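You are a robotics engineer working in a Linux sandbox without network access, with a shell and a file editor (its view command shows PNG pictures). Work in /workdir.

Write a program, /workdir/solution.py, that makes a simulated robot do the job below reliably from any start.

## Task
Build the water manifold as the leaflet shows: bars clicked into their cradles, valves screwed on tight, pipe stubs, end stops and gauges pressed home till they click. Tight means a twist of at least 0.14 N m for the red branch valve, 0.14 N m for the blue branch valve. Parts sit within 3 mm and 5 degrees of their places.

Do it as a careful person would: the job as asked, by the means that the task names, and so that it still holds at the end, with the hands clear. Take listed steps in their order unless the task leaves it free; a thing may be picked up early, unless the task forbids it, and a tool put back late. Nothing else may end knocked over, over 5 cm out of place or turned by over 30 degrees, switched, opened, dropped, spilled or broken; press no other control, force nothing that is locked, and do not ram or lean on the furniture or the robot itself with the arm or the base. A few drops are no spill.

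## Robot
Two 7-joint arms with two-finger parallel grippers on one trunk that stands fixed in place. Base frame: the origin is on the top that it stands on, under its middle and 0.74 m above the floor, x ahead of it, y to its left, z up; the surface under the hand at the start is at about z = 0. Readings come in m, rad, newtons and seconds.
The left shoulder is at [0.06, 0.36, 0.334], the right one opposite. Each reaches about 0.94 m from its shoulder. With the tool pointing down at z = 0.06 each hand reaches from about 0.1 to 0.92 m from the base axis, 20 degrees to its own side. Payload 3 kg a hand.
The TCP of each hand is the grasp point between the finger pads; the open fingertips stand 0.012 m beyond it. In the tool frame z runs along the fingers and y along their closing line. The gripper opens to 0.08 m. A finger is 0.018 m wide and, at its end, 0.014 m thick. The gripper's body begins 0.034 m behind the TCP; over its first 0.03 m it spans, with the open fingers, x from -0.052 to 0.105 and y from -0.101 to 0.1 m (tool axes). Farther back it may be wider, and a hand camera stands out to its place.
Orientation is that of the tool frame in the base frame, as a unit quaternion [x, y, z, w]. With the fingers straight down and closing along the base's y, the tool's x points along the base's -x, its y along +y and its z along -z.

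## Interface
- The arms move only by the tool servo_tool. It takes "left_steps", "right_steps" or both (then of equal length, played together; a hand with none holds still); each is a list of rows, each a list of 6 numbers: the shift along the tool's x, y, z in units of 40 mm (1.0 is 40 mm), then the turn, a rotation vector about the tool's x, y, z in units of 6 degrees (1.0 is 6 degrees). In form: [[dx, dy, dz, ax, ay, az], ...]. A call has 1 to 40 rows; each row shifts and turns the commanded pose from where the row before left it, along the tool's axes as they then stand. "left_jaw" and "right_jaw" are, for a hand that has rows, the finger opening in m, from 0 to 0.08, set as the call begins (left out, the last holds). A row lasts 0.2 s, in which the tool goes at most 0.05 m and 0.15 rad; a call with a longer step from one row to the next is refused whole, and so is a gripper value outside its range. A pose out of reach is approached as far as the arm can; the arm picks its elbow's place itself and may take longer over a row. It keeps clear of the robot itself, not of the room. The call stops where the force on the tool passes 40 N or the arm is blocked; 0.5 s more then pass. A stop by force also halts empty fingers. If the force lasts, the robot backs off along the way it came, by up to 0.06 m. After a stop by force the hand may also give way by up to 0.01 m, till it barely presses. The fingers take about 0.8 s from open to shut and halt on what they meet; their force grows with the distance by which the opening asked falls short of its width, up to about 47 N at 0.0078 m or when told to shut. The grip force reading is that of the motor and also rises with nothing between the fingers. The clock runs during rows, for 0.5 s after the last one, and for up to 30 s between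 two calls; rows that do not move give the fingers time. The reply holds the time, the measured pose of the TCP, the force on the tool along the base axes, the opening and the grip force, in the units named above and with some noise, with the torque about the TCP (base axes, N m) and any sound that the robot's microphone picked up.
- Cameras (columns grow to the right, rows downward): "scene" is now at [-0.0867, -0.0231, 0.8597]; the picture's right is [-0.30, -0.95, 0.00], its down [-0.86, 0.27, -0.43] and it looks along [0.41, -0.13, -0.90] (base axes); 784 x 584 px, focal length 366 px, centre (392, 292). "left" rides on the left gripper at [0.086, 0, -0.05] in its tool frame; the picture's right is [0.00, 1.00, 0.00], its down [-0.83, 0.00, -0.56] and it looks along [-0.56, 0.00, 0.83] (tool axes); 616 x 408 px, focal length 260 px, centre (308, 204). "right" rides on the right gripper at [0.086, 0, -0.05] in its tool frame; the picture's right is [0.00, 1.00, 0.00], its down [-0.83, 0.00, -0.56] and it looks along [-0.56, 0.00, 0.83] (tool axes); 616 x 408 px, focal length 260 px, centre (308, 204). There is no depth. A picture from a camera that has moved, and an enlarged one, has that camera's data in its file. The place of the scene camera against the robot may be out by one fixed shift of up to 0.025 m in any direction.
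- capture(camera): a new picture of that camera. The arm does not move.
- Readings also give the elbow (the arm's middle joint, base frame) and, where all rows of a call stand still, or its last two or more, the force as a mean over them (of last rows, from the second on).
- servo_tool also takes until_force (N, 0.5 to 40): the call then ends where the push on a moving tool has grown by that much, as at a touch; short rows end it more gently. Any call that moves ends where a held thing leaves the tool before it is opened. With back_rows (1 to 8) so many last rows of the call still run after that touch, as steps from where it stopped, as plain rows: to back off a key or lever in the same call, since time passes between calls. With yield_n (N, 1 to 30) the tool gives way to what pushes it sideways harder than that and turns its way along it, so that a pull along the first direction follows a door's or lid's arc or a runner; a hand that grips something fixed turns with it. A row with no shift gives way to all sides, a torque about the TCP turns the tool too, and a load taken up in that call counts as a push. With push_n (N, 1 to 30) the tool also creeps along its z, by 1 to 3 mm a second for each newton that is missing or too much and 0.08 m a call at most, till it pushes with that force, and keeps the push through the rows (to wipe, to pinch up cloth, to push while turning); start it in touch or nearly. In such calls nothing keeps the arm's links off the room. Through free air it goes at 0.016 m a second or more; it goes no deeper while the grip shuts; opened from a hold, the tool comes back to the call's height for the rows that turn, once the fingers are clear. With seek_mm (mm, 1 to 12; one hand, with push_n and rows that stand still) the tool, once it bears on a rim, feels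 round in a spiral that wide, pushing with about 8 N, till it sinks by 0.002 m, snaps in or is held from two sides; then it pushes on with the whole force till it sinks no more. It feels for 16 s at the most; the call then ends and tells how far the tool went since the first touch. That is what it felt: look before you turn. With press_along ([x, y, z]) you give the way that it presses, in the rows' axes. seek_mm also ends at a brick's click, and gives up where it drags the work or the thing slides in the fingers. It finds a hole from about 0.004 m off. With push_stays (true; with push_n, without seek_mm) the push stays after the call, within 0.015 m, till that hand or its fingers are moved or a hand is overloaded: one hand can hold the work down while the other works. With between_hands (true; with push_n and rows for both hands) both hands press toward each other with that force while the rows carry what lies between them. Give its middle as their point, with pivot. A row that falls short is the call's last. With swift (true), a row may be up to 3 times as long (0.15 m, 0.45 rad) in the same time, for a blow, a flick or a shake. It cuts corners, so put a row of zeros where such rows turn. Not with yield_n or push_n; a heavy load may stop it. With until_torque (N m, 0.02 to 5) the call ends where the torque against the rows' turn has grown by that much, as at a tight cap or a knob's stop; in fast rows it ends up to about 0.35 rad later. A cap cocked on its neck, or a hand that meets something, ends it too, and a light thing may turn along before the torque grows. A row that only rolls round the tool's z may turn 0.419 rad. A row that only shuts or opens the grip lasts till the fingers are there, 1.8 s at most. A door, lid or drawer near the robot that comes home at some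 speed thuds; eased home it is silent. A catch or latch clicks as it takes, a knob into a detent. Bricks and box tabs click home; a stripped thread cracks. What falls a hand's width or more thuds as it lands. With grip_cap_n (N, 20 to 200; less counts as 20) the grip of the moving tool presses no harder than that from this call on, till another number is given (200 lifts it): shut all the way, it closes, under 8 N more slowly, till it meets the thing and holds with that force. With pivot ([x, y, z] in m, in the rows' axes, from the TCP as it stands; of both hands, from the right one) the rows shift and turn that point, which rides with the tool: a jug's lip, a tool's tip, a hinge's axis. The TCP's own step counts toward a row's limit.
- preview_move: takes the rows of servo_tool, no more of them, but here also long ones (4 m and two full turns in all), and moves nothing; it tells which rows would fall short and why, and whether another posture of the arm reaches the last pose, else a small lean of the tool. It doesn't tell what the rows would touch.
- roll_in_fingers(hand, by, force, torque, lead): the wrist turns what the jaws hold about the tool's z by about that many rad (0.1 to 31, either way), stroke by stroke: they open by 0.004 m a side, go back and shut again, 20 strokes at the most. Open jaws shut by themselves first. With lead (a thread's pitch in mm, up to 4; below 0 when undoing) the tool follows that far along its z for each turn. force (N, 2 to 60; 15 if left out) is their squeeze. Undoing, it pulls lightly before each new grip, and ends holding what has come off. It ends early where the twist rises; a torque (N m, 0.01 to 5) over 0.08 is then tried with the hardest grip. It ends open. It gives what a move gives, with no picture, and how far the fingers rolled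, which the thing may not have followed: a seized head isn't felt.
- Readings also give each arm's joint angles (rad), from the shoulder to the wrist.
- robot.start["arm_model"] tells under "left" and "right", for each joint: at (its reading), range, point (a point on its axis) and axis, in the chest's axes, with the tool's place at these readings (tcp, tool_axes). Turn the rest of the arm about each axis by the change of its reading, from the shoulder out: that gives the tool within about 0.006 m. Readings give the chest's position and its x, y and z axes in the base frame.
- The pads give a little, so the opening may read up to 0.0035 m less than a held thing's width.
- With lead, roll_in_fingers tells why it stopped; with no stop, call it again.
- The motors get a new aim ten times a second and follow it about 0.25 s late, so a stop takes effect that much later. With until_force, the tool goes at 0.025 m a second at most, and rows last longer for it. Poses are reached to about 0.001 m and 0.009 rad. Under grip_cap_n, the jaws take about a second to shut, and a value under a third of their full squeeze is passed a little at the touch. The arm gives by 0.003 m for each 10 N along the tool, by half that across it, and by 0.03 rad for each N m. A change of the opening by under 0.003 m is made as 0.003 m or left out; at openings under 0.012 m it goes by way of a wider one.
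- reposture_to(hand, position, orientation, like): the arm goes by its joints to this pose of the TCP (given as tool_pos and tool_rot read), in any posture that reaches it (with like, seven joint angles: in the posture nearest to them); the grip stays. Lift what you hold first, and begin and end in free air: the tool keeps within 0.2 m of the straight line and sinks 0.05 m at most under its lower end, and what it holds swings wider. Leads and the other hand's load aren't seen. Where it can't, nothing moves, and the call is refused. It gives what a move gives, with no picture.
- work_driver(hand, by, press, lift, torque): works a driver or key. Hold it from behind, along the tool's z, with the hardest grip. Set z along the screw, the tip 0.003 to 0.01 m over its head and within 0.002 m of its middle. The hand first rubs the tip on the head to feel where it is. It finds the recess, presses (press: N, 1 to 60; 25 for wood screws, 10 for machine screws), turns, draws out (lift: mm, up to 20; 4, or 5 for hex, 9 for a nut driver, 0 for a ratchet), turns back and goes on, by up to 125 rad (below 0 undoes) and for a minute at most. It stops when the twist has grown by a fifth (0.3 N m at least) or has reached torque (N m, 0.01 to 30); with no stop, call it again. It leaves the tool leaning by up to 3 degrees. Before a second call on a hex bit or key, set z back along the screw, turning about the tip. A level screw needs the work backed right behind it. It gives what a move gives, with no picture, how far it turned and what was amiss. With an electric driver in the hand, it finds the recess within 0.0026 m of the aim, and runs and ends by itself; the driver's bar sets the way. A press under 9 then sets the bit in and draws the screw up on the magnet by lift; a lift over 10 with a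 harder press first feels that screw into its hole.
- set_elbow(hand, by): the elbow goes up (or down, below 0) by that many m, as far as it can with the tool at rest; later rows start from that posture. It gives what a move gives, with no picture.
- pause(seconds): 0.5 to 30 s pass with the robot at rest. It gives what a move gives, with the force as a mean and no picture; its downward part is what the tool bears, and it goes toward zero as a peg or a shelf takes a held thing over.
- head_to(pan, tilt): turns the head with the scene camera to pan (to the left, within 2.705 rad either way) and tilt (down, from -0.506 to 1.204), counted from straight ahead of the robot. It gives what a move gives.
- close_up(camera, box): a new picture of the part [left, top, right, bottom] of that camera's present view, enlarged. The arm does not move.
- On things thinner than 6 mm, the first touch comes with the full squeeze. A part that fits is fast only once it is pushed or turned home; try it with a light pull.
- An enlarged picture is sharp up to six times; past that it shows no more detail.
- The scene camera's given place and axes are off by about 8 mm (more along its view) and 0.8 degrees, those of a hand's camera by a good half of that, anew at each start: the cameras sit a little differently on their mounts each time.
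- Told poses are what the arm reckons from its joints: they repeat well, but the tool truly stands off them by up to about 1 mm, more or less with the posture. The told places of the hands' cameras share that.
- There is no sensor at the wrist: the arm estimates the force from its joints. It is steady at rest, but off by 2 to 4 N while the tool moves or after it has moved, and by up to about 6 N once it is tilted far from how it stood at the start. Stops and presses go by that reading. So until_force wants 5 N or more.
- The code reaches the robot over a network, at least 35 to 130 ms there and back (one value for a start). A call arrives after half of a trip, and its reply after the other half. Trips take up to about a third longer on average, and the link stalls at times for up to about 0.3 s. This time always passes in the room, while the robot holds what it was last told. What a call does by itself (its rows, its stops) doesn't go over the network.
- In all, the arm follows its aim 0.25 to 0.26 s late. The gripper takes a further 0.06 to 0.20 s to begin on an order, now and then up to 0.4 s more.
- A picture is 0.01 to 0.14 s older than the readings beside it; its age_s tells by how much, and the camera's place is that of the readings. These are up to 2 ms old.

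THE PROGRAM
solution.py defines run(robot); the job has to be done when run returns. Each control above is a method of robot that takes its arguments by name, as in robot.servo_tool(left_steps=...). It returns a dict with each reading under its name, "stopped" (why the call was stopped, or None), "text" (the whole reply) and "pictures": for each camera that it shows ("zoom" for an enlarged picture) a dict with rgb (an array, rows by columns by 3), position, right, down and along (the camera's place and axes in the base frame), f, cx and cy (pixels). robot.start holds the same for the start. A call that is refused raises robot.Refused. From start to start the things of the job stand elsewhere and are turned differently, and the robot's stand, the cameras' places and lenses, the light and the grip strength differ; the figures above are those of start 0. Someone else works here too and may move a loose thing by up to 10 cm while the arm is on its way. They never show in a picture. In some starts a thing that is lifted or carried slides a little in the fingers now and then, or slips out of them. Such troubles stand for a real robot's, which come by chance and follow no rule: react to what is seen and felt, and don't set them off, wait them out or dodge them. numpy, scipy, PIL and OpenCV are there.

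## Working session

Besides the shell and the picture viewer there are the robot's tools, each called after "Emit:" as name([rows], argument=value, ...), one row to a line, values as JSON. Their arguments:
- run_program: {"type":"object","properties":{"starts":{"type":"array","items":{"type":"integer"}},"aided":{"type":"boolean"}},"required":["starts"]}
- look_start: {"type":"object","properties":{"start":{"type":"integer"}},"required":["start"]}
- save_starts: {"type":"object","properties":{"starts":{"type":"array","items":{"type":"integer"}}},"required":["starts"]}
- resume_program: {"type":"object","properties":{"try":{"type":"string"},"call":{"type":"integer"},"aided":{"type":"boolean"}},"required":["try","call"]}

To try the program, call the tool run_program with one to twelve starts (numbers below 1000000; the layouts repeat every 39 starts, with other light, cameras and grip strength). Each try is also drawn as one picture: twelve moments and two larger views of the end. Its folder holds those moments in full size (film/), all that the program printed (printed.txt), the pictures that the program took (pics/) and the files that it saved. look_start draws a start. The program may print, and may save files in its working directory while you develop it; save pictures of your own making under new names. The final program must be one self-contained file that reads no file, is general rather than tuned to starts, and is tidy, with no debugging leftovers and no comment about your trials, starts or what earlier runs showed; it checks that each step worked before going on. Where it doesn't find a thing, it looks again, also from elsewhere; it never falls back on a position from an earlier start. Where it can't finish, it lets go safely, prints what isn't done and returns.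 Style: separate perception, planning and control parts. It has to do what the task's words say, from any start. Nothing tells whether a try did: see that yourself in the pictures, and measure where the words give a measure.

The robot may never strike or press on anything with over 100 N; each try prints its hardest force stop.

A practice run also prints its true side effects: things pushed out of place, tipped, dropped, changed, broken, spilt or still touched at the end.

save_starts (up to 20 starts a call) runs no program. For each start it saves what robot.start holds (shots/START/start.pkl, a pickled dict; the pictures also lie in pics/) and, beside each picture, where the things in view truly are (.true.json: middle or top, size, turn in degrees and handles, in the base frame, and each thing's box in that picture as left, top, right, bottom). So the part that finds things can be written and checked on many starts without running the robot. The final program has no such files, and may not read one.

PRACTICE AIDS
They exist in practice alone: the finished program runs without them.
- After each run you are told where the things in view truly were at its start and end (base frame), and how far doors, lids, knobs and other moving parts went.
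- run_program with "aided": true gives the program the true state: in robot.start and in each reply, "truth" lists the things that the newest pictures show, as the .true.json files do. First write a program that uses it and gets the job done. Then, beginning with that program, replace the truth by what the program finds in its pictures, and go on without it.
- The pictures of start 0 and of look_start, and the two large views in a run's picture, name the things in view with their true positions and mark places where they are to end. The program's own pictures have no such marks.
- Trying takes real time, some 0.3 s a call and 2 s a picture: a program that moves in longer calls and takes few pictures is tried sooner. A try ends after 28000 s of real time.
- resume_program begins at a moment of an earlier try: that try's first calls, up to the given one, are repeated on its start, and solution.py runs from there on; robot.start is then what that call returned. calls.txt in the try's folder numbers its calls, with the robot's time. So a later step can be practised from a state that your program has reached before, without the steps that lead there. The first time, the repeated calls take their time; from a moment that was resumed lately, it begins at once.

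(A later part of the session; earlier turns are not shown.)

```bash
cd /workdir; cat src/48_plan.py
```

```text
# ======================================================================================
# Planning: the leaflet's steps, and the moves that take a part to its place
# ======================================================================================

# How far each part's lower end lies under the rim of what it goes on, when it is home.
DEPTHS = {"bar": 15.5 * MM, "valve": STUD_TOP - BAR_TOP, "short stub": 20 * MM, "long stub": 20 * MM,
          "end stop": 19.5 * MM, "gauge": 19.5 * MM}
PICK_LIFT = 0.07
# Where a bar may be pressed, the best first: on a stud, between two, or at an end.
BAR_SPOTS = [(x * MM, y * MM, BAR_TOP if x % 80 else STUD_TOP) for x, y in
             ((0, 0), (40, 8), (40, -8), (-40, 8), (-40, -8), (80, 0), (-80, 0), (110, 0), (-110, 0))]


@dataclass(eq=False)
class Place:
    """Where a part belongs, on which other place, and how far that step has got."""
    part: Thing
    base: "Place" = None
    clicks: int = 0  # the count of clicks at which the part is home
    turns: float = 0.0  # how far it has been screwed
    tight: bool = False
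    done: bool = False

    @property
    def bar(self):
        return self.base.bar if self.base else self.part

    @property
    def goals(self):
        """The poses that are as good as the part's own."""
        turns = {"bar": (0, np.pi), "valve": (0,)}.get(self.part.kind, ALL_ROUND)
        return self.part.pose @ spin(EZ, np.array(turns))


def leaflet_steps(board):
    """The places in the leaflet's order; the long stubs go at opposite ends of the two rows."""
    places = []

    def add(kind, colour, pose, base):
        places.append(Place(Thing(kind, colour, pose), base))
        return places[-1]
    for colour, x in reversed(ROWS.items()):
        bar = add("bar", colour, board.pose @ shift(x, 0, CRADLE_FLOOR) @ spin(EZ, np.pi / 2), None)
        for k in (-1, 0, 1):
            valve = add("valve", colour, bar.part.pose @ shift(k * STUD_PITCH, 0, BAR_TOP) @ spin(EZ, np.pi / 2), bar)
            kind = "long stub" if k == (1 if colour == RED else -1) else "short stub"
            stub = add(kind, colour, valve.part.pose @ shift(z=VALVE_TOP - DEPTHS[kind]), valve)
            cap = ("gauge", WHITE) if kind == "long stub" else ("end stop", BRASS)
            add(*cap, stub.part.pose @ shift(z=LENGTHS[kind] - DEPTHS[cap[0]]), stub)
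    return sorted(places, key=lambda p: list(DEPTHS).index(p.part.kind))


@dataclass
class Move:
    """One hand takes a thing and leaves it in a new pose; `way` is "mount", "carry" or "slide"."""
    thing: Thing
    grasp: Grasp
    pick: Station
    drop: Station
    way: str

    def __post_init__(self):
        self.hand = self.pick.hand
        self.target = self.drop.tool @ self.grasp.hold
        self.cost = self.grasp.cost + self.pick.cost + self.drop.cost


def lean_of(tools):
    return np.arccos(np.clip(-tools[..., 2, 2], -1, 1))


def unreadiness(pose):
    """How many quarter turns it takes to stand a thing up."""
    return int(pose[2, 2] < 0.8) + int(pose[2, 2] < -0.8)


def difference(thing, a, b):
    """How unlike two poses of a thing are; 1 stands for about 8 cm or 80 degrees."""
    angle = np.arccos(np.clip(a[:3, 2] @ b[:3, 2], -1, 1)) if thing.kind in ROUND else gap(a, b)[1]
    return 12 * np.linalg.norm(carry(a, thing.shape.middle) - carry(b, thing.shape.middle)) + 0.7 * angle


def varied(moves, count=3):
    """The best few of some moves that differ in where or how they leave a thing, and don't leave it as it is."""
    found = []
    for move in sorted(moves, key=lambda m: m.cost):
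        if len(found) < count and difference(move.thing, move.target, move.thing.pose) > 0.5 and all(
                difference(move.thing, move.target, m.target) > 1 for m in found):
            found.append(move)
    return found


def rested(thing, grasp, righted):
    """The tool pose that sets a thing down on the origin, turned toward upright or as it was; None if none does."""
    thing = Thing(thing.kind, thing.colour, grasp.tool @ grasp.hold)
    if not righted:
        turn = turn_onto(thing.pose[:3, :3] @ at_rest(thing.kind, thing.pose, 0)[2, :3], EZ)
    elif thing.axis[2] < -0.8:
        turn = spin(grasp.tool[:3, 1], -80 * DEG * np.sign(grasp.tool[2, 0]))
    else:
        turn = turn_onto(thing.axis, EZ)
    closing = (turn @ grasp.tool)[:3, 1]
    if abs(closing[2]) > 0.1:
        if righted:
            return None
        turn = turn_onto(closing, closing * (1 - EZ)) @ turn  # the thing rolls into its rest by itself
    turn = spin(EZ, -heading((turn @ grasp.tool)[:3, 1])) @ turn
    tool, bottom = turn @ grasp.tool, carry(turn, thing.points)[:, 2].min()
    fall = max(bottom + TIP_GAP - carry(tool, Load(grasp.opening).shape.corners)[:, 2].min(), 0)
    stands = thing.kind != "end stop" and not unreadiness(turn @ thing.pose)
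    if fall > (1 if stands else 6) * MM or lean_of(tool) > 70 * DEG:
        return None
    return shift(*-carry(turn, thing.middle)[:2], fall - bottom) @ tool


class Workspace:
    """What one hand can do with one thing among the others."""

    def __init__(self, planner, hand, thing, others):
        self.planner, self.hand, self.thing, self.others = planner, hand, thing, others
        self.room = planner.room(hand, others)

    def picks(self):
        """The grasps that the hand can get to, with their stations, the best first."""
        room, found = self.planner.room(self.hand, self.others + [self.thing]), []
        for opening, group in itertools.groupby(sorted(grasps(self.thing), key=lambda g: g.width), lambda g: g.opening):
            group = list(group)
            found += zip(group, self.planner.stations(room, [g.tool for g in group], opening, PICK_LIFT))
        return sorted((p for p in found if p[1]), key=lambda p: p[0].cost + p[1].cost)

    def moves(self, options, lift, way):
        """Moves for a list of options, each a grasp, its station, the tool pose to end in, and a cost."""
        found = []
        for opening in {option[0].opening for option in options}:
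            group = [option for option in options if option[0].opening == opening]
            drops = self.planner.stations(self.room, [option[2] for option in group], opening, lift)
            for (grasp, pick, _, cost), drop in zip(group, drops):
                if drop:
                    drop.cost += cost
                    found.append(Move(self.thing, grasp, pick, drop, way))
        return found

    def mountings(self, place, most_lean):
        picks = [(grasp, pick) for grasp, pick in self.picks if grasp.lifts]
        if self.thing.kind in ROUND:  # of the grasps that hold it alike, the best will do
            holds = [tuple(grasp.hold[:3, 2:].round(3).ravel()) for grasp, _ in picks]
            picks = [picks[k] for k, hold in enumerate(holds) if holds.index(hold) == k]
        options = [(grasp, pick, tool, 5 * lean_of(tool)) for grasp, pick in picks for tool in place.goals @ inverse(grasp.hold)
                   if lean_of(tool) < most_lean and abs(tool[2, 1]) < 0.1]
        batches = (self.moves(options[k:k + 72], DEPTHS[self.thing.kind] + 0.03, "mount") for k in range(0, 288, 72))
        return sorted(next(filter(None, batches), []), key=lambda m: m.cost)[:2]

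    def spots(self, fitters, count=8):
        """Open places in easy reach of this arm and of one that goes on from there, with their costs."""
        def stretch(arm):
            return ((np.linalg.norm(grid - arm.foot[:2], axis=1) - 0.45) / 0.2) ** 2
        scene = self.planner.scene
        grid = np.stack(np.meshgrid(*(np.arange(a, b, 0.02) for a, b in zip(*scene.bench))), -1).reshape(-1, 2)
        grid = grid[within(grid, scene.bench, 0.09) & (grid[:, 0] > 0.17)]
        free = KDTree(self.room.points[:, :2]).query(grid)[0]
        cost = 4 * np.exp(-(free - 0.04) / 0.04) + np.linalg.norm(grid - self.thing.middle[:2], axis=1)
        cost += stretch(self.room.arm) + np.min([stretch(arm) for arm in fitters or [self.room.arm]], axis=0)
        cost[free < 0.04] = np.inf
        found = []
        while len(found) < count and np.isfinite(cost.min()):
            found.append((np.r_[grid[cost.argmin()], 0], cost.min()))
            cost[np.linalg.norm(grid - found[-1][0][:2], axis=1) < 0.09] = np.inf
        if self.thing.kind == "bar" and fitters:
            found += [(carry(scene.board.pose, (0, y, BOARD_TOP)), 2.0) for y in (0, 0.04, -0.04)]
        return found

    def set_downs(self, righted, fitters):
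        rests = [(grasp, pick, rested(self.thing, grasp, righted)) for grasp, pick in self.picks if grasp.lifts]
        rests = [(*r, 15 * max(lean_of(r[2]) - 56 * DEG, 0)) for r in rests if r[2] is not None]
        options, spots = [], self.spots(fitters) if rests else []
        for grasp, pick, rest, steep in sorted(rests, key=lambda r: r[0].cost + r[1].cost + r[3])[:4]:
            points = Load(grasp.opening, self.thing, grasp.hold).points
            for (spot, cost), yaw in itertools.product(spots, ALL_ROUND[::2]):
                tool = shift(*spot) @ spin(EZ, yaw) @ rest
                placed = carry(tool, points)
                free = self.room.nearest(placed[placed[:, 2] > spot[2] * 2.2], 0.06).min()
                if free > 0.012 and within(placed, self.room.bench, 0.04).all():
                    options.append((grasp, pick, tool, steep + cost + 2 * np.exp(-(free - 0.012) / 0.015)))
        return varied(self.moves(options, 0.05, "carry"))

    def slides(self):
        """Moves that pull the thing along the bench into the open."""
        options, arm = [], self.room.arm
        for grasp, pick in self.picks[:2]:
            load = Load(grasp.width, self.thing, grasp.hold)
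            steps = np.array([(d * flat(a), turn) for d in (0.05, 0.1, 0.16) for a in ALL_ROUND[::2]
                              for turn in (0, 0.5, -0.5)], dtype=object)
            offsets, turns = np.stack(steps[:, 0]), steps[:, 1].astype(float)
            q, ok = np.tile(pick.low, (len(steps), 1)), np.ones(len(steps), bool)
            least = min(self.room.nearest(self.thing.points).min() - 1 * MM, 6 * MM)
            for share in np.linspace(0, 1, 13)[1:]:
                tools = frame(p=share * offsets) @ spin(EZ, share * turns, grasp.tool[:3, 3]) @ grasp.tool
                q, reached = arm.follow(q, tools)
                points = carry(tools, load.points)
                free = self.room.nearest(points).min(1)
                ok &= reached & (arm.margin(q) > 0.02) & (self.room.link_clearance(q, load) > 0) & (free > least)
                ok &= (self.room.hand_clearance(tools, load)[0] > 2 * MM) & within(points, self.room.bench, 0.02).all(1)
            options += [(grasp, pick, tool, 4 * np.exp(-room / 0.015)) for tool, room in zip(tools[ok], free[ok])]
        return varied(self.moves(options, 0.05, "slide"), 4)

    def passable(self, move):
        """Whether the thing can be taken from the one station to the other."""
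        load = Load(move.grasp.width, move.thing, move.grasp.hold)
        return move.way == "slide" or Router(self.room, load, move.pick.posture, move.drop.posture).route() is not None


class Planner:
    """Chooses the next move from what is known of the room."""

    def __init__(self, arms, scene, posture_of):
        self.arms, self.scene, self.posture_of = arms, scene, posture_of
        self.shunned = []  # stations that did not work out

    def room(self, hand, things):
        return Room(self.arms[hand], things, self.arms[other(hand)].balls(PARKS), self.scene.bench)

    def stations(self, room, tools, opening, lift):
        """Stations for some tool poses; those near ones that did not work out cost more."""
        found = stations(room, np.array(tools).reshape(-1, 4, 4), Load(opening), lift, self.posture_of(room.arm.hand))
        for station, bad in itertools.product(filter(None, found), self.shunned):
            distance, angle = gap(station.tool, bad.tool)
            station.cost += 3 * (station.hand == bad.hand and distance < 0.03 and angle < 0.5)
        return found

    def over(self, point, others, opening, tilt=np.eye(4)):
        """For each hand, its stations all round a point: straight down at it, or tilted from there."""
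        tools = frame(pointing_down(ALL_ROUND), point) @ tilt
        return {hand: list(filter(None, self.stations(self.room(hand, others), tools, opening, 0.05))) for hand in HANDS}

    def pressing_station(self, part):
        """A station where the tips of the shut fingers bear on a mounted part; None if there is none."""
        spots, best = BAR_SPOTS if part.kind == "bar" else [part.shape.corners[:, 2].max() * EZ], None
        for spot, lean in itertools.product(spots, np.array([0, 20, 40, 50]) * DEG):
            extra = 50 * abs(spot[0]) + 3 * lean
            if best is None or extra < best.cost:
                on_tips = spin(EY, lean) @ shift(9 * MM * (lean > 0), 0, -12 * MM)
                found = self.over(carry(part.pose, spot), without(self.scene.things, part), 0.0, on_tips)
                best = cheapest([best] + [replace(s, cost=s.cost + extra) for s in itertools.chain(*found.values())])
        return best

    def free_roll(self, station, opening):
        """How far a hand can roll back and on at a station, by its last joint alone."""
        room, load = self.room(station.hand, self.scene.things), Load(opening)
        arm, rolls = room.arm, np.arange(-60, 61) * 5 * DEG
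        q = station.low + np.outer(rolls, np.eye(7)[6] * (arm.axes[6] @ arm.tool[:3, 2]))
        clear = (q[:, 6] > arm.low[6] + 0.15) & (q[:, 6] < arm.high[6] - 0.15)
        clear[clear] = room.link_clearance(q[clear], load) > 0
        clear[clear] = np.isfinite(crowding(room, station.tool @ spin(EZ, rolls[clear]), load, station.lift))
        back, on = (np.argmin(np.r_[side, False]) for side in (clear[59::-1], clear[61:]))
        return rolls[60 - back], rolls[60 + on]

    def turning_station(self, point, opening):
        """A station over a point where a hand has room to roll, with that room; None if there is none."""
        options = [(station, *self.free_roll(station, opening)) for found in self.over(point, self.scene.things, opening).values()
                   for station in sorted(found, key=lambda s: s.cost)[:9:2]]
        return min((o for o in options if o[2] - o[1] > 79 * DEG), key=lambda o: o[0].cost + 10 / (o[2] - o[1]), default=None)

    def fitters(self, place, others):
        """The arms that can work at a place."""
        point = carry(place.part.pose, TOP_GRIPS[place.part.kind][0] * EZ)
        found = [self.over(point, others, 0.04, spin(EY, lean * DEG)) for lean in (0, 30)]
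        return [self.arms[hand] for hand in HANDS if max(len(f[hand]) for f in found) > 3]

    def plan(self, thing, place, others, spare, patience=None):
        """The first move of a thing's way to its place, with up to `spare` moves that only shift it.

        Without a place, the thing is just put out of the way.
        """
        spaces = {hand: Workspace(self, hand, thing, others) for hand in HANDS}
        patience = patience or itertools.repeat(True, 24)

        def leads_on(move, left):
            rest = at_rest(thing.kind, move.target, max(carry(move.target, thing.shape.corners)[:, 2].min(), 0))
            return next(patience, False) and self.plan(Thing(thing.kind, thing.colour, rest), place, others, left, patience)

        def first(moves_of, left=None):
            for move in sorted((m for space in spaces.values() for m in moves_of(space)), key=lambda m: m.cost):
                if spaces[move.hand].passable(move) and (left is None or not place or leads_on(move, left)):
                    return move
            return None
        heavy = thing.kind in ("bar", "valve")
        move = place and first(lambda space: space.mountings(place, (31 if heavy else 63) * DEG))
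        if move or (standing(thing) and not spare):
            return move
        fitters = self.fitters(place, others) if place else []
        if not standing(thing) and thing.kind not in LENGTHS:
            move = first(lambda space: space.set_downs(True, fitters), spare)
        if not move and place and thing.kind == "bar":
            move = first(lambda space: space.mountings(place, 63 * DEG))
        if not move and spare:
            move = first(lambda space: space.set_downs(False, fitters), spare - 1) or first(Workspace.slides, spare - 1)
        return move

    def next_move(self, place):
        """A move for the handiest part of the right kind, else one that clears a neighbour away."""
        parts = [t for t in self.scene.loose if (t.kind, t.colour) == (place.part.kind, place.part.colour)]
        parts.sort(key=lambda t: (not self.scene.on_board(t), unreadiness(t.pose), np.linalg.norm(t.middle - place.part.middle)))
        neighbours = [t for t in self.scene.loose if t.kind != "rack" and not t.racked and t not in parts and any(
            np.linalg.norm(t.middle - part.middle) < 0.06 + part.shape.radius + t.shape.radius for part in parts)]
        strays = list(filter(self.scene.on_board, parts))
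        tries = [(t, place, spare) for group in (strays, parts[len(strays):]) for spare in (0, 1, 2) for t in group]
        tries += [(t, None, 1) for t in parts + neighbours]
        moves = (self.plan(thing, goal, without(self.scene.things, thing), spare) for thing, goal, spare in tries)
        return next(filter(None, moves), None)

    def hemmed_in(self, places):
        """The loose parts by the board that the manifold will keep the hands from, once it has grown."""
        board, order = self.scene.board, list(DEPTHS)
        for thing in [t for t in self.scene.loose if t.kind in ("valve", "end stop", "gauge")]:
            if board.shape.distance(carry(inverse(board.pose), thing.points)).min() < 0.09:
                built = self.scene.fixed + [p.part for p in places if order.index(p.part.kind) <= order.index(thing.kind)]
                if not any(g.cost + s.cost < 8 for hand in HANDS for g, s in Workspace(self, hand, thing, built).picks):
                    yield thing
```

```bash
cd /workdir; cat src/60_body.py src/62_pilot.py
```

```text
# ======================================================================================
# Control: the robot's calls
# ======================================================================================

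GIVE = np.array([0.12, 0.12, 0.3]) * MM  # how far the arm yields for each newton
PLAY = 0.9 * MM  # the arm follows its aim no closer than this


class Setback(Exception):
    """A step did not work out, and the job may go on another way."""


class OutOfReach(Setback):
    """The arm can't do what was planned; nothing has been touched."""


class Body:
    """Moves the arms and keeps their newest readings."""
    ROW_UNITS = np.repeat([40 * MM, 6 * DEG], 3)

    def __init__(self, robot):
        self.robot, self.reading, self.reply = robot, dict(robot.start), {}
        self.snaps = self.pops = 0  # how many things have been heard to click home, and to pop out
        self.arms = {hand: Arm(robot.start, hand) for hand in HANDS}
        self.aims = {hand: self.tool(hand) for hand in HANDS}  # the commanded poses, from which servo rows count

    def call(self, name, **arguments):
        self.reply = getattr(self.robot, name)(**arguments)
        self.reading.update(self.reply)
        heard = str(self.reply.get("heard", ""))
        self.snaps, self.pops = self.snaps + heard.count("snap"), self.pops + heard.count("pop")
        return self.reply

    @property
    def clicks(self):
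        return self.snaps - self.pops

    def tool(self, hand):
        return frame(Rotation.from_quat(self.reading[hand + "_tool_rot"]).as_matrix(), self.reading[hand + "_tool_pos"])

    def posture(self, hand):
        return np.array(self.reading[hand + "_joint angles"])

    def width(self, hand):
        return self.reading[hand + "_gripper_width"]

    def force(self, hand):
        return np.array(self.reply.get(hand + "_mean force", self.reading[hand + "_force"]))

    def moment(self, hand):
        return np.array(self.reading[hand + "_moment"])

    def balls(self, hand):
        return self.arms[hand].balls(self.posture(hand))

    def rest(self, seconds=0.5):
        self.call("pause", seconds=seconds)

    def note_aim(self, hand, aim):
        """Notes the commanded pose; an arm that was stopped or fell short aims where it is."""
        distance, angle = gap(aim, self.tool(hand))
        self.aims[hand] = self.tool(hand) if self.reply["stopped"] or distance > 20 * MM or angle > 0.1 else aim

    def rows(self, hand, poses, step, turn):
        """Servo rows through a list of poses."""
        rows, here = [], self.aims[hand]
        for goal in poses:
            distance, angle = gap(here, goal)
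            for pose in between(here, goal, int(max(distance / step, angle / turn)) + 1):
                move = inverse(here) @ pose
                rows.append(np.r_[move[:3, 3], rotvec(move[:3, :3])] / self.ROW_UNITS)
                here = pose
        return np.array(rows).tolist()

    def reaches(self, hand, goal):
        """Whether the robot itself deems a straight way to a pose possible."""
        rows = self.rows(hand, [goal], 0.02, 0.3)
        return f"{hand} hand would fall short" not in self.robot.preview_move(**{hand + "_steps": rows})

    def servo(self, hand, rows, jaw=None, **options):
        if jaw is not None:
            options[hand + "_jaw"] = float(jaw)
        self.call("servo_tool", **{hand + "_steps": rows}, **options)
        if "push_n" in options:
            self.note_aim(hand, raised(self.tool(hand), -GIVE[2] * options["push_n"]))
        else:
            self.note_aim(hand, functools.reduce(np.matmul, map(twist, rows * self.ROW_UNITS), self.aims[hand]))
        return self.reply["stopped"]

    def glide(self, hand, *poses, step=0.02, turn=0.1, still=0, **options):
        """Moves the tool on straight lines; tells why it was stopped, if it was."""
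        rows = self.rows(hand, poses, step, turn) + [[0.0] * 6] * still
        for first in range(0, len(rows), 40):
            stopped = self.servo(hand, rows[first:first + 40], **options)
            if stopped:
                return stopped
        return None

    def stay(self, hand, rows=1, **options):
        return self.servo(hand, [[0.0] * 6] * rows, **options)

    def nudge(self, hand, offset):
        """Shifts the commanded pose by an offset in the base frame, and waits for the force to settle."""
        return self.glide(hand, shift(*offset) @ self.aims[hand], step=3 * MM, still=3)

    def settle(self, hand, goal):
        """Brings the free tool to a pose, and takes out what it stands off by more than the arm's play."""
        self.glide(hand, goal, step=5 * MM, still=2)
        off = self.tool(hand)[:3, 3] - goal[:3, 3]
        if np.abs(off).max() > PLAY:
            self.nudge(hand, -off * (np.abs(off) > PLAY))

    def roll(self, hand, angle, offset=None):
        """Rolls the tool about its z: swiftly, or slowly with a small shift (base frame) on the way."""
        n = int(abs(angle) / (0.4 if offset is None else 0.12)) + 1
        along = np.zeros(3) if offset is None else offset @ self.tool(hand)[:3, :3]
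        return self.servo(hand, [[*along / (n * 40 * MM), 0.0, 0.0, angle / (n * 6 * DEG)]] * n)

    def set_jaws(self, hand, opening):
        if abs(self.width(hand) - opening) > 3 * MM:
            self.stay(hand, jaw=opening)

    def swing(self, hand, posture, tool=None, splits=2):
        """Goes by the joints to a posture; where the robot finds no way, by halves, and at last on a straight line."""
        arm = self.arms[hand]
        goal = arm.tool_pose(posture) if tool is None else tool
        try:
            reply = self.call("reposture_to", hand=hand, position=goal[:3, 3].tolist(), like=posture.tolist(),
                              orientation=Rotation.from_matrix(goal[:3, :3]).as_quat().tolist())
        except self.robot.Refused as refusal:
            if splits:
                self.swing(hand, (self.posture(hand) + posture) / 2, None, splits - 1)
                self.swing(hand, posture, tool, splits - 1)
            elif self.glide(hand, goal, still=1) or gap(self.tool(hand), goal)[0] > 5 * MM:
                raise OutOfReach(f"the {hand} arm can't get there") from refusal
        else:
            self.note_aim(hand, goal)
            if reply["stopped"]:
                raise Setback(f"the {hand} arm was stopped: {reply['stopped']}")

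    def travel(self, hand, route, tool=None):
        """Follows a route of postures in legs that are nearly straight for the tool."""
        arm, legs = self.arms[hand], []
        for a, b in zip(route, route[1:]):
            for n in range(1, 9):
                ends = a + np.linspace(0, 1, 2 * n + 1)[:, None] * (b - a)
                places = arm.tool_pose(ends)[:, :3, 3]
                bulge = np.linalg.norm(places[1::2] - (places[:-1:2] + places[2::2]) / 2, axis=1)
                if bulge.max() < 0.04 and np.abs(b - a)[:6].max() / n < 1.3:
                    break
            legs += list(ends[2::2])
        for k, posture in enumerate(legs):
            self.swing(hand, posture, tool if k == len(legs) - 1 else None)

    def picture(self, hand, box=None):
        if box is None:
            return self.robot.capture(camera=hand)["pictures"][hand]
        return self.robot.close_up(camera=hand, box=[float(v) for v in box])["pictures"]["zoom"]

    def fine_picture(self, hand):
        """The whole view at twice its size, put together from four enlarged quarters."""
        h, w = np.array(self.robot.start["pictures"][hand]["rgb"].shape[:2]) / 2
        quarters = [[self.picture(hand, (x, y, x + w, y + h)) for x in (0, w)] for y in (0, h)]
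        return {**quarters[0][0], "rgb": np.vstack([np.hstack([q["rgb"] for q in row]) for row in quarters])}


# ======================================================================================
# Control: getting about and looking round
# ======================================================================================

class Pilot:
    """Takes the hands to places along free ways, one at a time, and looks from there."""

    def __init__(self, body):
        self.body = body
        self.scene = Scene([arm.foot for arm in body.arms.values()])
        self.cameras = {h: Camera(body.reading["pictures"][h], body.tool(h)) for h in HANDS}

    def room(self, hand, other_postures=None):
        arms = self.body.arms
        postures = self.body.posture(other(hand))[None] if other_postures is None else other_postures
        return Room(arms[hand], self.scene.things + self.scene.unseen, arms[other(hand)].balls(postures), self.scene.bench)

    def move(self, hand, posture, tool=None, load=None):
        load = load or Load(self.body.width(hand))
        route = Router(self.room(hand), load, self.body.posture(hand), posture).route()
        if route is None:
            raise OutOfReach(f"the {hand} arm has no free way")
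        self.body.travel(hand, route, tool)

    def park(self, hand, posture=PARKS[0]):
        if np.abs(self.body.posture(hand) - posture).max() > 0.2:
            self.move(hand, posture)

    def make_room(self, station, load):
        """Parks the other arm in the nearest posture that leaves room at a station."""
        def room_left(park):
            free = self.room(station.hand, park[None]).link_clearance(np.array([station.low, station.posture]), load)
            return min(free.min(), 10 * MM)
        idle = other(station.hand)
        self.park(idle, max(sorted(PARKS, key=lambda park: np.abs(park - self.body.posture(idle)).max()), key=room_left))

    def go(self, station, load=None):
        load = load or Load(self.body.width(station.hand))
        self.make_room(station, load)
        self.move(station.hand, station.posture, station.hover, load)
        if station.lift and not self.body.reaches(station.hand, station.tool):
            raise OutOfReach(f"the {station.hand} hand can't get down there")

    def shot(self, hand, picture):
        own = self.body.balls(hand)[:len(ARM_BALLS)]
        return Shot(picture, self.body.tool(hand), self.body.width(hand), np.r_[own, self.body.balls(other(hand))])

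    def reach(self, hand, tools):
        """Takes a hand to the handiest of some tool poses, if it can get to one."""
        load = Load(self.body.width(hand))
        station = cheapest(stations(self.room(hand, PARKS), tools, load, 0.0, self.body.posture(hand)))
        if station is None:
            return False
        try:
            self.go(station)
        except Setback:
            return False
        self.body.rest()
        return True

    def shoot_over(self, hand, places, height=0.45):
        """Pictures straight down from above those of the places that the hand gets to."""
        return [self.shot(hand, self.body.fine_picture(hand)) for x, y in places
                if self.reach(hand, self.cameras[hand].overhead((x, y, height), ALL_ROUND))]

    def seek_board(self):
        """Looks down on the middle of the bench till the board is seen."""
        for hand, x, y in (("left", 0.33, 0.0), ("left", 0.3, 0.2), ("right", 0.3, -0.2), ("right", 0.4, 0.0)):
            camera = self.cameras[hand]
            for shot in self.shoot_over(hand, [(x, y)], 0.5):
                camera.cast = colour_cast([shot.picture])
                board = find_board(camera.view(shot), self.scene.fixed)
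                if board:
                    return board
        raise Setback("the board is nowhere to be seen")

    def sweep(self, hand, offset=(0, 0)):
        """Pictures of one hand's half of the bench."""
        side, y = self.body.arms[hand].side, self.scene.board.middle[1]
        places = [(0.2, y + side * 0.12), (0.42, y + side * 0.12), (0.52, y + side * 0.42), (0.27, y + side * 0.45)]
        return self.shoot_over(hand, np.add(places + [(0.08, side * 0.62)] * int(side * y > -0.15), offset))

    def circle(self, hand):
        """Pictures of the board from all sides."""
        above = self.scene.board.middle + 0.15 * EZ
        return [self.shot(hand, self.body.picture(hand)) for yaw in ALL_ROUND[3::6]
                if self.reach(hand, frame(pointing_down(yaw + np.array([0, -20, 20]) * DEG), above))]

    def survey(self):
        """Finds the board, learns how the cameras sit, and finds all that is on the bench."""
        scene, wide, board_poses = self.scene, [], []
        scene.set_board(self.seek_board())
        for hand, camera in self.cameras.items():
            far, near = self.sweep(hand), self.circle(hand)
            wide += camera.calibrate(far, near, scene.board) if far else []
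            board_poses.append(scene.board.pose)
        scene.board.pose = between(*board_poses, 2)[0]
        leaflet = find_leaflet(wide, scene.board)
        scene.fixed += [leaflet] if leaflet else []
        scene.update(wide)
        scene.unseen = [] if leaflet else scene.unseen[1:]

    def look(self, hand, close=False):
        """What a hand's camera shows now; `close` adds an enlarged view of what is before the fingers."""
        self.body.rest()
        pictures = [self.body.picture(hand)]
        if close:
            h, w = pictures[0]["rgb"].shape[:2]
            pictures.append(self.body.picture(hand, (0.25 * w, 0.35 * h, 0.75 * w, 0.85 * h)))
        return [self.cameras[hand].view(self.shot(hand, picture)) for picture in pictures]

    def views_over(self, place):
        """Views down on a place from one side after the other, by whichever hand gets there."""
        hands = sorted(HANDS, key=lambda h: abs(np.linalg.norm(self.body.arms[h].foot - place) - 0.4))
        offsets = ((0, 0), (0.04, 0.11), (0.04, -0.11), (0.13, 0), (-0.1, 0), (0.2, 0))
        for hand, offset in itertools.product(hands, offsets):
            self.body.set_jaws(hand, 0.08)
            yield from map(self.cameras[hand].view, self.shoot_over(hand, [place[:2] + offset], 0.38))

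    def look_over(self, place):
        """Looks down on the things round a place, and from more sides if a part is missing."""
        source, views = self.views_over(place), []
        for count in (1, 2):
            views += itertools.islice(source, count)
            self.scene.update(views, place, 0.22)
            if not self.scene.missing():
                return
        self.scene.add_strays(views, place, 0.25)

    def look_everywhere(self, offset):
        """Looks the whole bench over for what is missing."""
        for hand in HANDS:
            self.body.set_jaws(hand, 0.08)
        views = [camera.view(shot) for hand, camera in self.cameras.items() for shot in self.sweep(hand, offset)]
        self.scene.update(views)
        self.scene.add_strays(views)
```

```bash
cd /workdir; cat src/26_find.py src/30_scene.py
```

```text
# ======================================================================================
# Perception: finding things
# ======================================================================================

class Sheet:
    """A view laid flat on a level just above the bench, for matching stencils of the parts."""
    CELL, LEVEL, PAD = 2 * MM, 0.02, 130

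    def __init__(self, view, area, known, see_through=False):
        self.eye, self.origin = view.eye, np.asarray(area[0]) - self.PAD * self.CELL
        x, y = np.meshgrid(*(np.arange(a, b, self.CELL) for a, b in zip(*area)))
        points = np.stack([x, y, np.full_like(x, self.LEVEL)], -1)
        share = view.sample(view.project(points)) * (view.shows(points) & view.steep(points))[..., None]
        self.share = np.pad(share, ((self.PAD, self.PAD), (self.PAD, self.PAD), (0, 0)))
        for thing in known:
            self.blank(thing, see_through and thing.kind != "leaflet")

    def cells(self, points):
        """Where points appear on the sheet."""
        ray = points - self.eye
        on_level = self.eye + ray * (self.LEVEL - self.eye[2]) / np.minimum(ray[..., 2:], -0.01)
        return (on_level[..., :2] - self.origin) / self.CELL

    def blank(self, thing, own_colours=False):
        """Wipes a thing off the sheet, or only the colours that it may show itself."""
        shown = {WOOD: [], BRASS: [BRASS, WHITE], RED: [RED, BRASS], BLUE: [BLUE, WHITE]} if own_colours else {}
        for solid in thing.shape.solids:
            ring = cv2.convexHull(self.cells(carry(thing.pose, solid.corners)).round().astype(np.int32))
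            mask = np.zeros(self.share.shape[:2], np.uint8)
            cv2.fillConvexPoly(mask, ring, 1)
            cv2.polylines(mask, [ring], True, 1, 2)
            self.share[mask > 0] *= ~np.isin(range(7), shown.get(solid.colour, range(7)))

    def stencil(self, shape, pose, colours):
        """Weights for each colour, with a rim that should not show it, and the corner cell."""
        corners = [carry(pose, s.corners) for s in shape.solids]
        cells = [self.cells(c) for c in corners]
        low = np.concatenate(cells).min(0).astype(int) - 4
        size = np.concatenate(cells).max(0).astype(int) + 5 - low
        label = np.zeros(size[::-1] * 2, np.uint8)
        for k in np.argsort([-np.linalg.norm(c.mean(0) - self.eye) for c in corners]):
            ring = cv2.convexHull((cells[k] - low + 0.25).astype(np.float32) * 2)
            cv2.fillConvexPoly(label, (ring * 16).astype(np.int32), int(shape.colours[k]), shift=4)
        rim = cv2.dilate(label, np.ones((11, 11))).astype(bool) & ~cv2.dilate(label, np.ones((3, 3))).astype(bool)
        weights = np.stack([TELLING[c] * (label == c) - 0.6 / len(colours) * rim for c in colours], -1)
        return cv2.resize(weights.astype(np.float32), size.tolist(), interpolation=cv2.INTER_AREA), low

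    def matches(self, kind, colour, rests, low, high):
        """For each way of resting, the best place with the middle between two cells: (gain, thing, rest)."""
        shape = shape_of(kind, colour)
        colours = [c for c in set(shape.colours) if TELLING[c] > 0]
        middle = (low + high) // 2
        place = self.origin + middle * self.CELL
        x0, y0 = np.maximum(low - self.PAD, 0)
        evidence = (self.share[y0:high[1] + self.PAD, x0:high[0] + self.PAD] @ LIKENESS[colours].T).clip(-1, 1)
        found = []
        for rest in rests:
            best = (0.0, None, rest)
            for yaw in np.arange(0, rest.turns - 1e-6, rest.step):
                pose = shift(*place) @ spin(EZ, yaw) @ rest.pose
                weights, corner = self.stencil(shape, pose, colours)
                x, y = corner + low - middle - (x0, y0)
                width, height = weights.shape[1::-1] + high - low
                window = evidence[max(y, 0):y + height, max(x, 0):x + width]
                if window.shape[:2] == (height, width):
                    _, score, _, at = cv2.minMaxLoc(cv2.matchTemplate(window, weights, cv2.TM_CCORR))
                    gain = score - 0.35 * np.abs(weights).sum()
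                    if gain > best[0]:
                        best = (gain, Thing(kind, colour, shift(*(at + low - middle) * self.CELL) @ pose), rest)
            if best[1]:
                found.append(best)
        return found

    def blobs(self, colours):
        """Patches of these colours: first cell, last cell, and the area of each colour (m2)."""
        mask = (self.share[..., colours].sum(-1) > 0.5).astype(np.uint8)
        mask = cv2.morphologyEx(mask, cv2.MORPH_CLOSE, np.ones((3, 3)))
        count, labels, stats, _ = cv2.connectedComponentsWithStats(cv2.morphologyEx(mask, cv2.MORPH_OPEN, np.ones((3, 3))))
        for k in range(1, count):
            x, y, w, h, cells = stats[k]
            if cells >= 40:
                inside = cv2.dilate((labels[y - 3:y + h + 3, x - 3:x + w + 3] == k).astype(np.uint8), np.ones((7, 7)))
                areas = self.share[y - 3:y + h + 3, x - 3:x + w + 3][inside > 0].sum(0) * self.CELL ** 2
                yield np.array([x, y]), np.array([x + w, y + h]), areas

    def guesses(self, kinds):
        """Explains the sheet's coloured patches by things of these kinds: lists of rivals, the best first."""
        colours = list({c for kind in kinds for c in shape_of(*kind).colours if TELLING[c] > 0})
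        found, tried = [], set()
        for _ in range(5):
            for low, high, areas in [b for b in self.blobs(colours) if (*b[0], *b[1]) not in tried]:
                matches = sorted((m for kind, colour in kinds if could_be(kind, colour, areas)
                                  for m in self.matches(kind, colour, rest_poses(kind), low, high)), key=lambda m: -m[0])
                if not matches:
                    tried.add((*low, *high))
                    continue
                rivals = []
                for gain, thing, rest in matches[:4]:
                    if (high - low).max() * self.CELL > 2 * thing.shape.radius + 0.04:
                        cell = ((thing.middle[:2] - self.origin) / self.CELL).astype(int)
                        closer = self.matches(thing.kind, thing.colour, [rest], cell - 8, cell + 8)
                        thing = closer[0][1] if closer else thing
                    rivals += [thing] * int(gain > 0.55 * matches[0][0])
                found.append(rivals)
                self.blank(rivals[0])
        return found


def could_be(kind, colour, areas):
    """Whether a patch holds enough of the colours that a kind of thing must show (mm2)."""
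    needs = {"board": {WOOD: 15000}, "rack": {WOOD: 2000}, "bar": {BRASS: 2000, colour: 300},
             "valve": {BRASS: 250, colour: 50}, "end stop": {BRASS: 200}, "gauge": {}}.get(kind, {colour: 400})
    if kind == "gauge" and areas[WHITE] < 300 * MM ** 2:
        needs = {BRASS: 200}
    return all(areas[c] > a * MM ** 2 for c, a in needs.items())


def overlap(a, b):
    """Whether two things would take up the same room; a stub may stand in a rack."""
    if np.linalg.norm(a.middle - b.middle) > a.shape.radius + b.shape.radius:
        return False
    if "rack" in (a.kind, b.kind) and (a.racked or b.racked):
        return False
    points = np.r_[a.shape.points, a.shape.cores]
    return b.shape.distance(carry(inverse(b.pose) @ a.pose, points)).min() < -4.5 * MM


def merit(thing, views, others, least):
    """How much of the pictures a thing explains; 0 unless one of them bears it out this well."""
    ratings = [agreement(thing, [view], others) for view in views]
    if max(score * (shown > 0.3) for score, _, shown in ratings) < least:
        return 0.0
    if min(score * (shown > 0.7) for score, _, shown in ratings) < -0.5:
        return 0.0
    odd = thing.axis[2] < -0.5 or (thing.kind in ROUND and thing.axis[2] < 0.9)
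    rolled = thing.kind == "valve" and abs(thing.pose[2, 0]) > 0.3
    gains = [(score - 0.2) * size / ((view.eye - thing.middle) ** 2).sum() for view, (score, size, _) in zip(views, ratings)]
    return (0.8 if odd else 0.9 if rolled else 1.0) * sum(gains)


def choose(rated, known):
    """The best of some rated things that have room beside each other and the known ones."""
    found = []
    for gain, thing in sorted(rated, key=lambda r: -r[0]):
        if gain > 0 and not any(overlap(thing, o) for o in known + found):
            found.append(thing)
    return found


def discover(views, kinds, known, area, former=()):
    """The things of some kinds (with their colours) beside the known ones; former ones may stay."""
    rated = []
    for thing in former:
        fit_on_bench(thing, views, known + list(former))
        rated.append((1.08 * merit(thing, views, known + list(former), 0.25), thing))
    for view in views:
        guesses = Sheet(view, area, known).guesses(kinds)
        for thing in itertools.chain(*guesses):
            others = known + [rivals[0] for rivals in guesses if not overlap(rivals[0], thing)]
            support = fit_on_bench(thing, [view], others)
            if support > (0.5 if thing.kind == "gauge" else 0.25) and within(thing.middle, area, 0.01):
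                rated.append((merit(thing, views, others, 0.55), thing))
    found = choose(rated, known)
    return [t for k, t in enumerate(found) if t in former or merit(t, views, known + found[:k], 0.4) > 0]


def find_board(view, known):
    """The board in a view, told from other wood by its cradles; None if it isn't there."""
    for board in discover([view], [("board", WOOD)], known, ((0.05, -0.6), (0.6, 0.6))):
        score, _, shown = agreement(Thing("board", WOOD, board.pose, Shape(board.shape.solids[1:])), [view], known)
        if score > 0.5 and shown > 0.45:
            return board
    return None


def find_stray(kind, colour, views, known, area):
    """A part that has fallen onto other things, and may lie at any height and slope; None if there is none."""
    def fitness(thing):
        score, size, _ = agreement(thing, views, known)
        return (score - 0.2) * size
    starts, rated = [], []
    for view in views:
        for guess in itertools.chain(*Sheet(view, area, known, see_through=True).guesses([(kind, colour)])):
            ray = (view.eye - guess.middle) / (view.eye - guess.middle)[2]
            raised_guesses = [Thing(kind, colour, shift(*height * ray) @ guess.pose) for height in np.arange(0, 0.1, 0.012)]
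            starts.append(max(((fitness(t), t) for t in raised_guesses), key=lambda r: r[0]))
    for _, start in sorted(starts, key=lambda r: -r[0])[:6]:
        across = unit(np.cross(start.pose[:3, 0] if kind == "bar" else start.axis, EZ) + 1e-6 * EX)
        for slope in np.array([0, 1, -1]) * (10 if kind == "bar" else 35) * DEG:
            thing = Thing(kind, colour, spin(across, slope, start.middle) @ start.pose)
            support = fit_freely(thing, views, known)
            if support > 0.3 and thing.points[:, 2].min() > -4 * MM:
                rated.append((support * merit(thing, views, known, 0.5), thing))
    return next(iter(choose(rated, known)), None)


def at_rest(kind, pose, floor):
    """The pose in which a thing comes to rest on a level floor, let go just above it."""
    def tilt(rest):
        up = rest.pose[2, :3]
        return np.arccos(np.clip(up @ pose[2, :3], -1, 1)) if kind not in ROUND else abs(np.arccos(up[2]) - np.arccos(pose[2, 2].clip(-1, 1)))
    shape, rest = shape_of(kind, RED), min(rest_poses(kind), key=tilt)
    middle = carry(pose, shape.middle)
    along = np.argmin(np.abs(rest.pose[2, :3])) if abs(rest.pose[2, 2]) > 0.9 else 2
    yaw = heading(pose[:3, along]) - heading(rest.pose[:3, along])
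    return shift(*middle[:2], floor) @ spin(EZ, yaw) @ rest.pose


def stubs_in(rack, views, known, former):
    """The stubs in a rack's holes, new ones taken for short; former ones stay unless the pictures deny them."""
    views, found = [view for view in views if view.steep(rack.middle)], []
    for x in RACK_HOLES:
        rivals = {colour: Thing("short stub", colour, rack.pose @ shift(x, 0, RACK_FLOOR)) for colour in ROWS}
        same = next((stub for stub in former if overlap(stub, rivals[RED])), None)
        others = known + without(former, same)
        score, _, shown = agreement(rivals[same.colour], views, others) if same else (-1, 0, 1)
        if score > -0.3 or shown < 0.4:
            same.pose = rivals[RED].pose
            found.append(same)
        elif views:
            found += choose([(merit(stub, views, others, 0.5), stub) for stub in rivals.values()], known)
    return found


def told_by_length(stubs, colour, views, known):
    """The racked stubs of one colour, the long one being that whose upper end the pictures bear out best."""
    def gain(stub):
        score, size, _ = agreement(Thing("long stub", colour, stub.pose, upper_end), views, known + short)
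        return (score - 0.5) * size + 150 * MM ** 2 * (stub.kind == "long stub")
    upper_end = Shape([rod(colour, 8, *np.array(list(LENGTHS.values())) / MM)], 3 * MM)
    short = [Thing("short stub", stub.colour, stub.pose) for stub in stubs]
    stubs = [stub for stub in stubs if stub.colour == colour]
    left, tallest = PARTS - Counter((t.kind, t.colour) for t in known), max(stubs, key=gain, default=None)
    has_long = stubs and left["long stub", colour] and (gain(tallest) > 0 or len(stubs) > left["short stub", colour])
    kinds = ["long stub" if has_long and stub is tallest else "short stub" for stub in stubs]
    return [stub if stub.kind == kind else Thing(kind, colour, stub.pose) for stub, kind in zip(stubs, kinds)]


def find_leaflet(views, board):
    """The leaflet behind the board: the pose in which its card's rim parts pale from coloured."""
    corners = shape_of("leaflet", WHITE).solids[0].corners[[0, 2, 3, 1]]
    share = np.linspace(0.02, 0.98, 16)[:, None, None]
    rim = corners + share * (np.roll(corners, -1, 0) - corners)
    inward = unit(np.roll(corners, -2, 0) - np.roll(corners, -1, 0))
    best = np.array([board.pose[0, 3] + 0.24, board.pose[1, 3], 0.0])
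    for step, counts in ((0.016, (9, 13, 8)), (0.006, (3, 3, 3)), (0.003, (3, 3, 3))):
        tries = best + step * np.array(list(itertools.product(*(range(-n, n + 1) for n in counts)))) * (1, 1, 3)
        poses = frame(rot(EZ, tries[:, 2]), tries * (1, 1, 0))
        inner, outer = (carry(poses, (rim + side * step * inward).reshape(-1, 3)) for side in (1, -1))
        score = np.zeros(len(tries))
        for view in views:
            pale = [view.sample(view.project(p)) @ np.array([0, 0, 0, 0, 0, 1, 0.7]) for p in (inner, outer)]
            score += ((pale[0] - pale[1]) * (view.shows(inner) & view.shows(outer))).sum(1)
        best = tries[score.argmax()]
    return Thing("leaflet", WHITE, poses[score.argmax()]) if score.max() > 8 else None


# ======================================================================================
# Perception: what is known of the room
# ======================================================================================

class Camera:
    """A hand camera, with what has been learnt of its pose on the tool and of its colours."""

    def __init__(self, picture, tool):
        axes = Rotation.from_matrix(np.transpose([picture["right"], picture["down"], picture["along"]]))
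        self.on_tool, self.cast = inverse(tool) @ frame(axes.as_matrix(), picture["position"]), 0.0

    def view(self, shot):
        view = View(shot.picture, shot.tool @ self.on_tool, self.cast)
        fingers = hand_shape(round(shot.opening / MM)).solids[:4]
        view.mask_robot([carry(shot.tool, finger.corners) for finger in fingers], shot.balls)
        return view

    def calibrate(self, far, near, board):
        """Learns from fine shots of the bench and near shots of the board; gives the views of the former."""
        self.cast = colour_cast([shot.picture for shot in far + near])
        self.on_tool = fit_to_fingers([shot.picture for shot in far], np.mean([shot.opening for shot in far]), self.on_tool)
        views = [self.view(shot) for shot in far + near]
        self.on_tool = fit_to_board(views, board, self.on_tool)
        return views[:len(far)]

    def overhead(self, place, yaws):
        """Tool poses that hold the camera at a place, looking straight down."""
        return frame(rot(EZ, yaws) @ np.diag([1.0, -1.0, -1.0]), place) @ inverse(self.on_tool)


@dataclass
class Shot:
    """A picture, with the pose and the opening of its hand, and the balls that cover the arms."""
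    picture: dict
    tool: np.ndarray
    opening: float
    balls: np.ndarray


class Scene:
    """The things in the room: fixed ones, loose ones, and those mounted on the board."""

    def __init__(self, feet):
        self.fixed = [Thing("mast", ANY, np.eye(4))] + [Thing("arm foot", ANY, frame(p=foot)) for foot in feet]
        self.unseen = [Thing(kind, ANY, np.eye(4)) for kind in ("clutter", "back of the bench")]
        self.board, self.loose, self.mounted = None, [], []
        self.bench = np.array([(-0.06, -0.42), (0.8, 0.42)])

    @property
    def things(self):
        return self.fixed + self.mounted + self.loose

    def set_board(self, board):
        self.board = board
        self.fixed.append(board)
        self.bench = board.pose[:2, 3] + np.array([(-0.375, -0.675), (0.515, 0.675)])

    def area(self, middle, reach):
        """The part of the bench round a place, or all of it."""
        return self.bench if middle is None else np.clip(middle[:2] + np.array([[-reach], [reach]]), *self.bench)

    def update(self, views, middle=None, reach=0.0, held=()):
        """Brings the loose things, or those round one place, up to date with new pictures."""
        def known():
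            return self.things + list(held)

        def in_sight(thing):
            usable = [view for view in views if view.steep(thing.middle)]
            return within(thing.middle, self.area(middle, reach)) and agreement(thing, usable, known())[2] > 0.4
        stubs = [t for t in self.loose if t.racked]
        former = [t for t in self.loose if not t.racked and in_sight(t)]
        self.loose = [t for t in self.loose if t not in former + stubs]
        area = self.area(middle, reach + 0.12)
        self.loose += discover(views, [("rack", WOOD)], known() + stubs, area, [t for t in former if t.kind == "rack"])
        stubs = [stub for rack in self.loose if rack.kind == "rack" for stub in stubs_in(rack, views, known(), stubs)]
        former = [t for t in former if t.kind != "rack"]
        self.loose += [stub for colour in ROWS for stub in told_by_length(stubs, colour, views, known() + former)]
        self.loose += discover(views, list(PARTS), known(), area, former)

    def confirm(self, thing, views):
        """Fits one loose thing to new pictures, and tells whether they bear it out."""
        fit_on_bench(thing, views, self.things)
        return merit(thing, views, self.things, 0.25) > 0

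    def add_strays(self, views, middle=None, reach=0.0):
        """Seeks the missing parts on top of the other things."""
        for kind, colour in self.missing():
            stray = find_stray(kind, colour, views, self.things, self.area(middle, reach))
            self.loose += [stray] if stray else []

    def missing(self):
        return PARTS - Counter((t.kind, t.colour) for t in self.things)

    def on_board(self, thing):
        return self.board.shape.distance(carry(inverse(self.board.pose), [(*thing.middle[:2], BOARD_TOP / 2)]))[0] < 0
```

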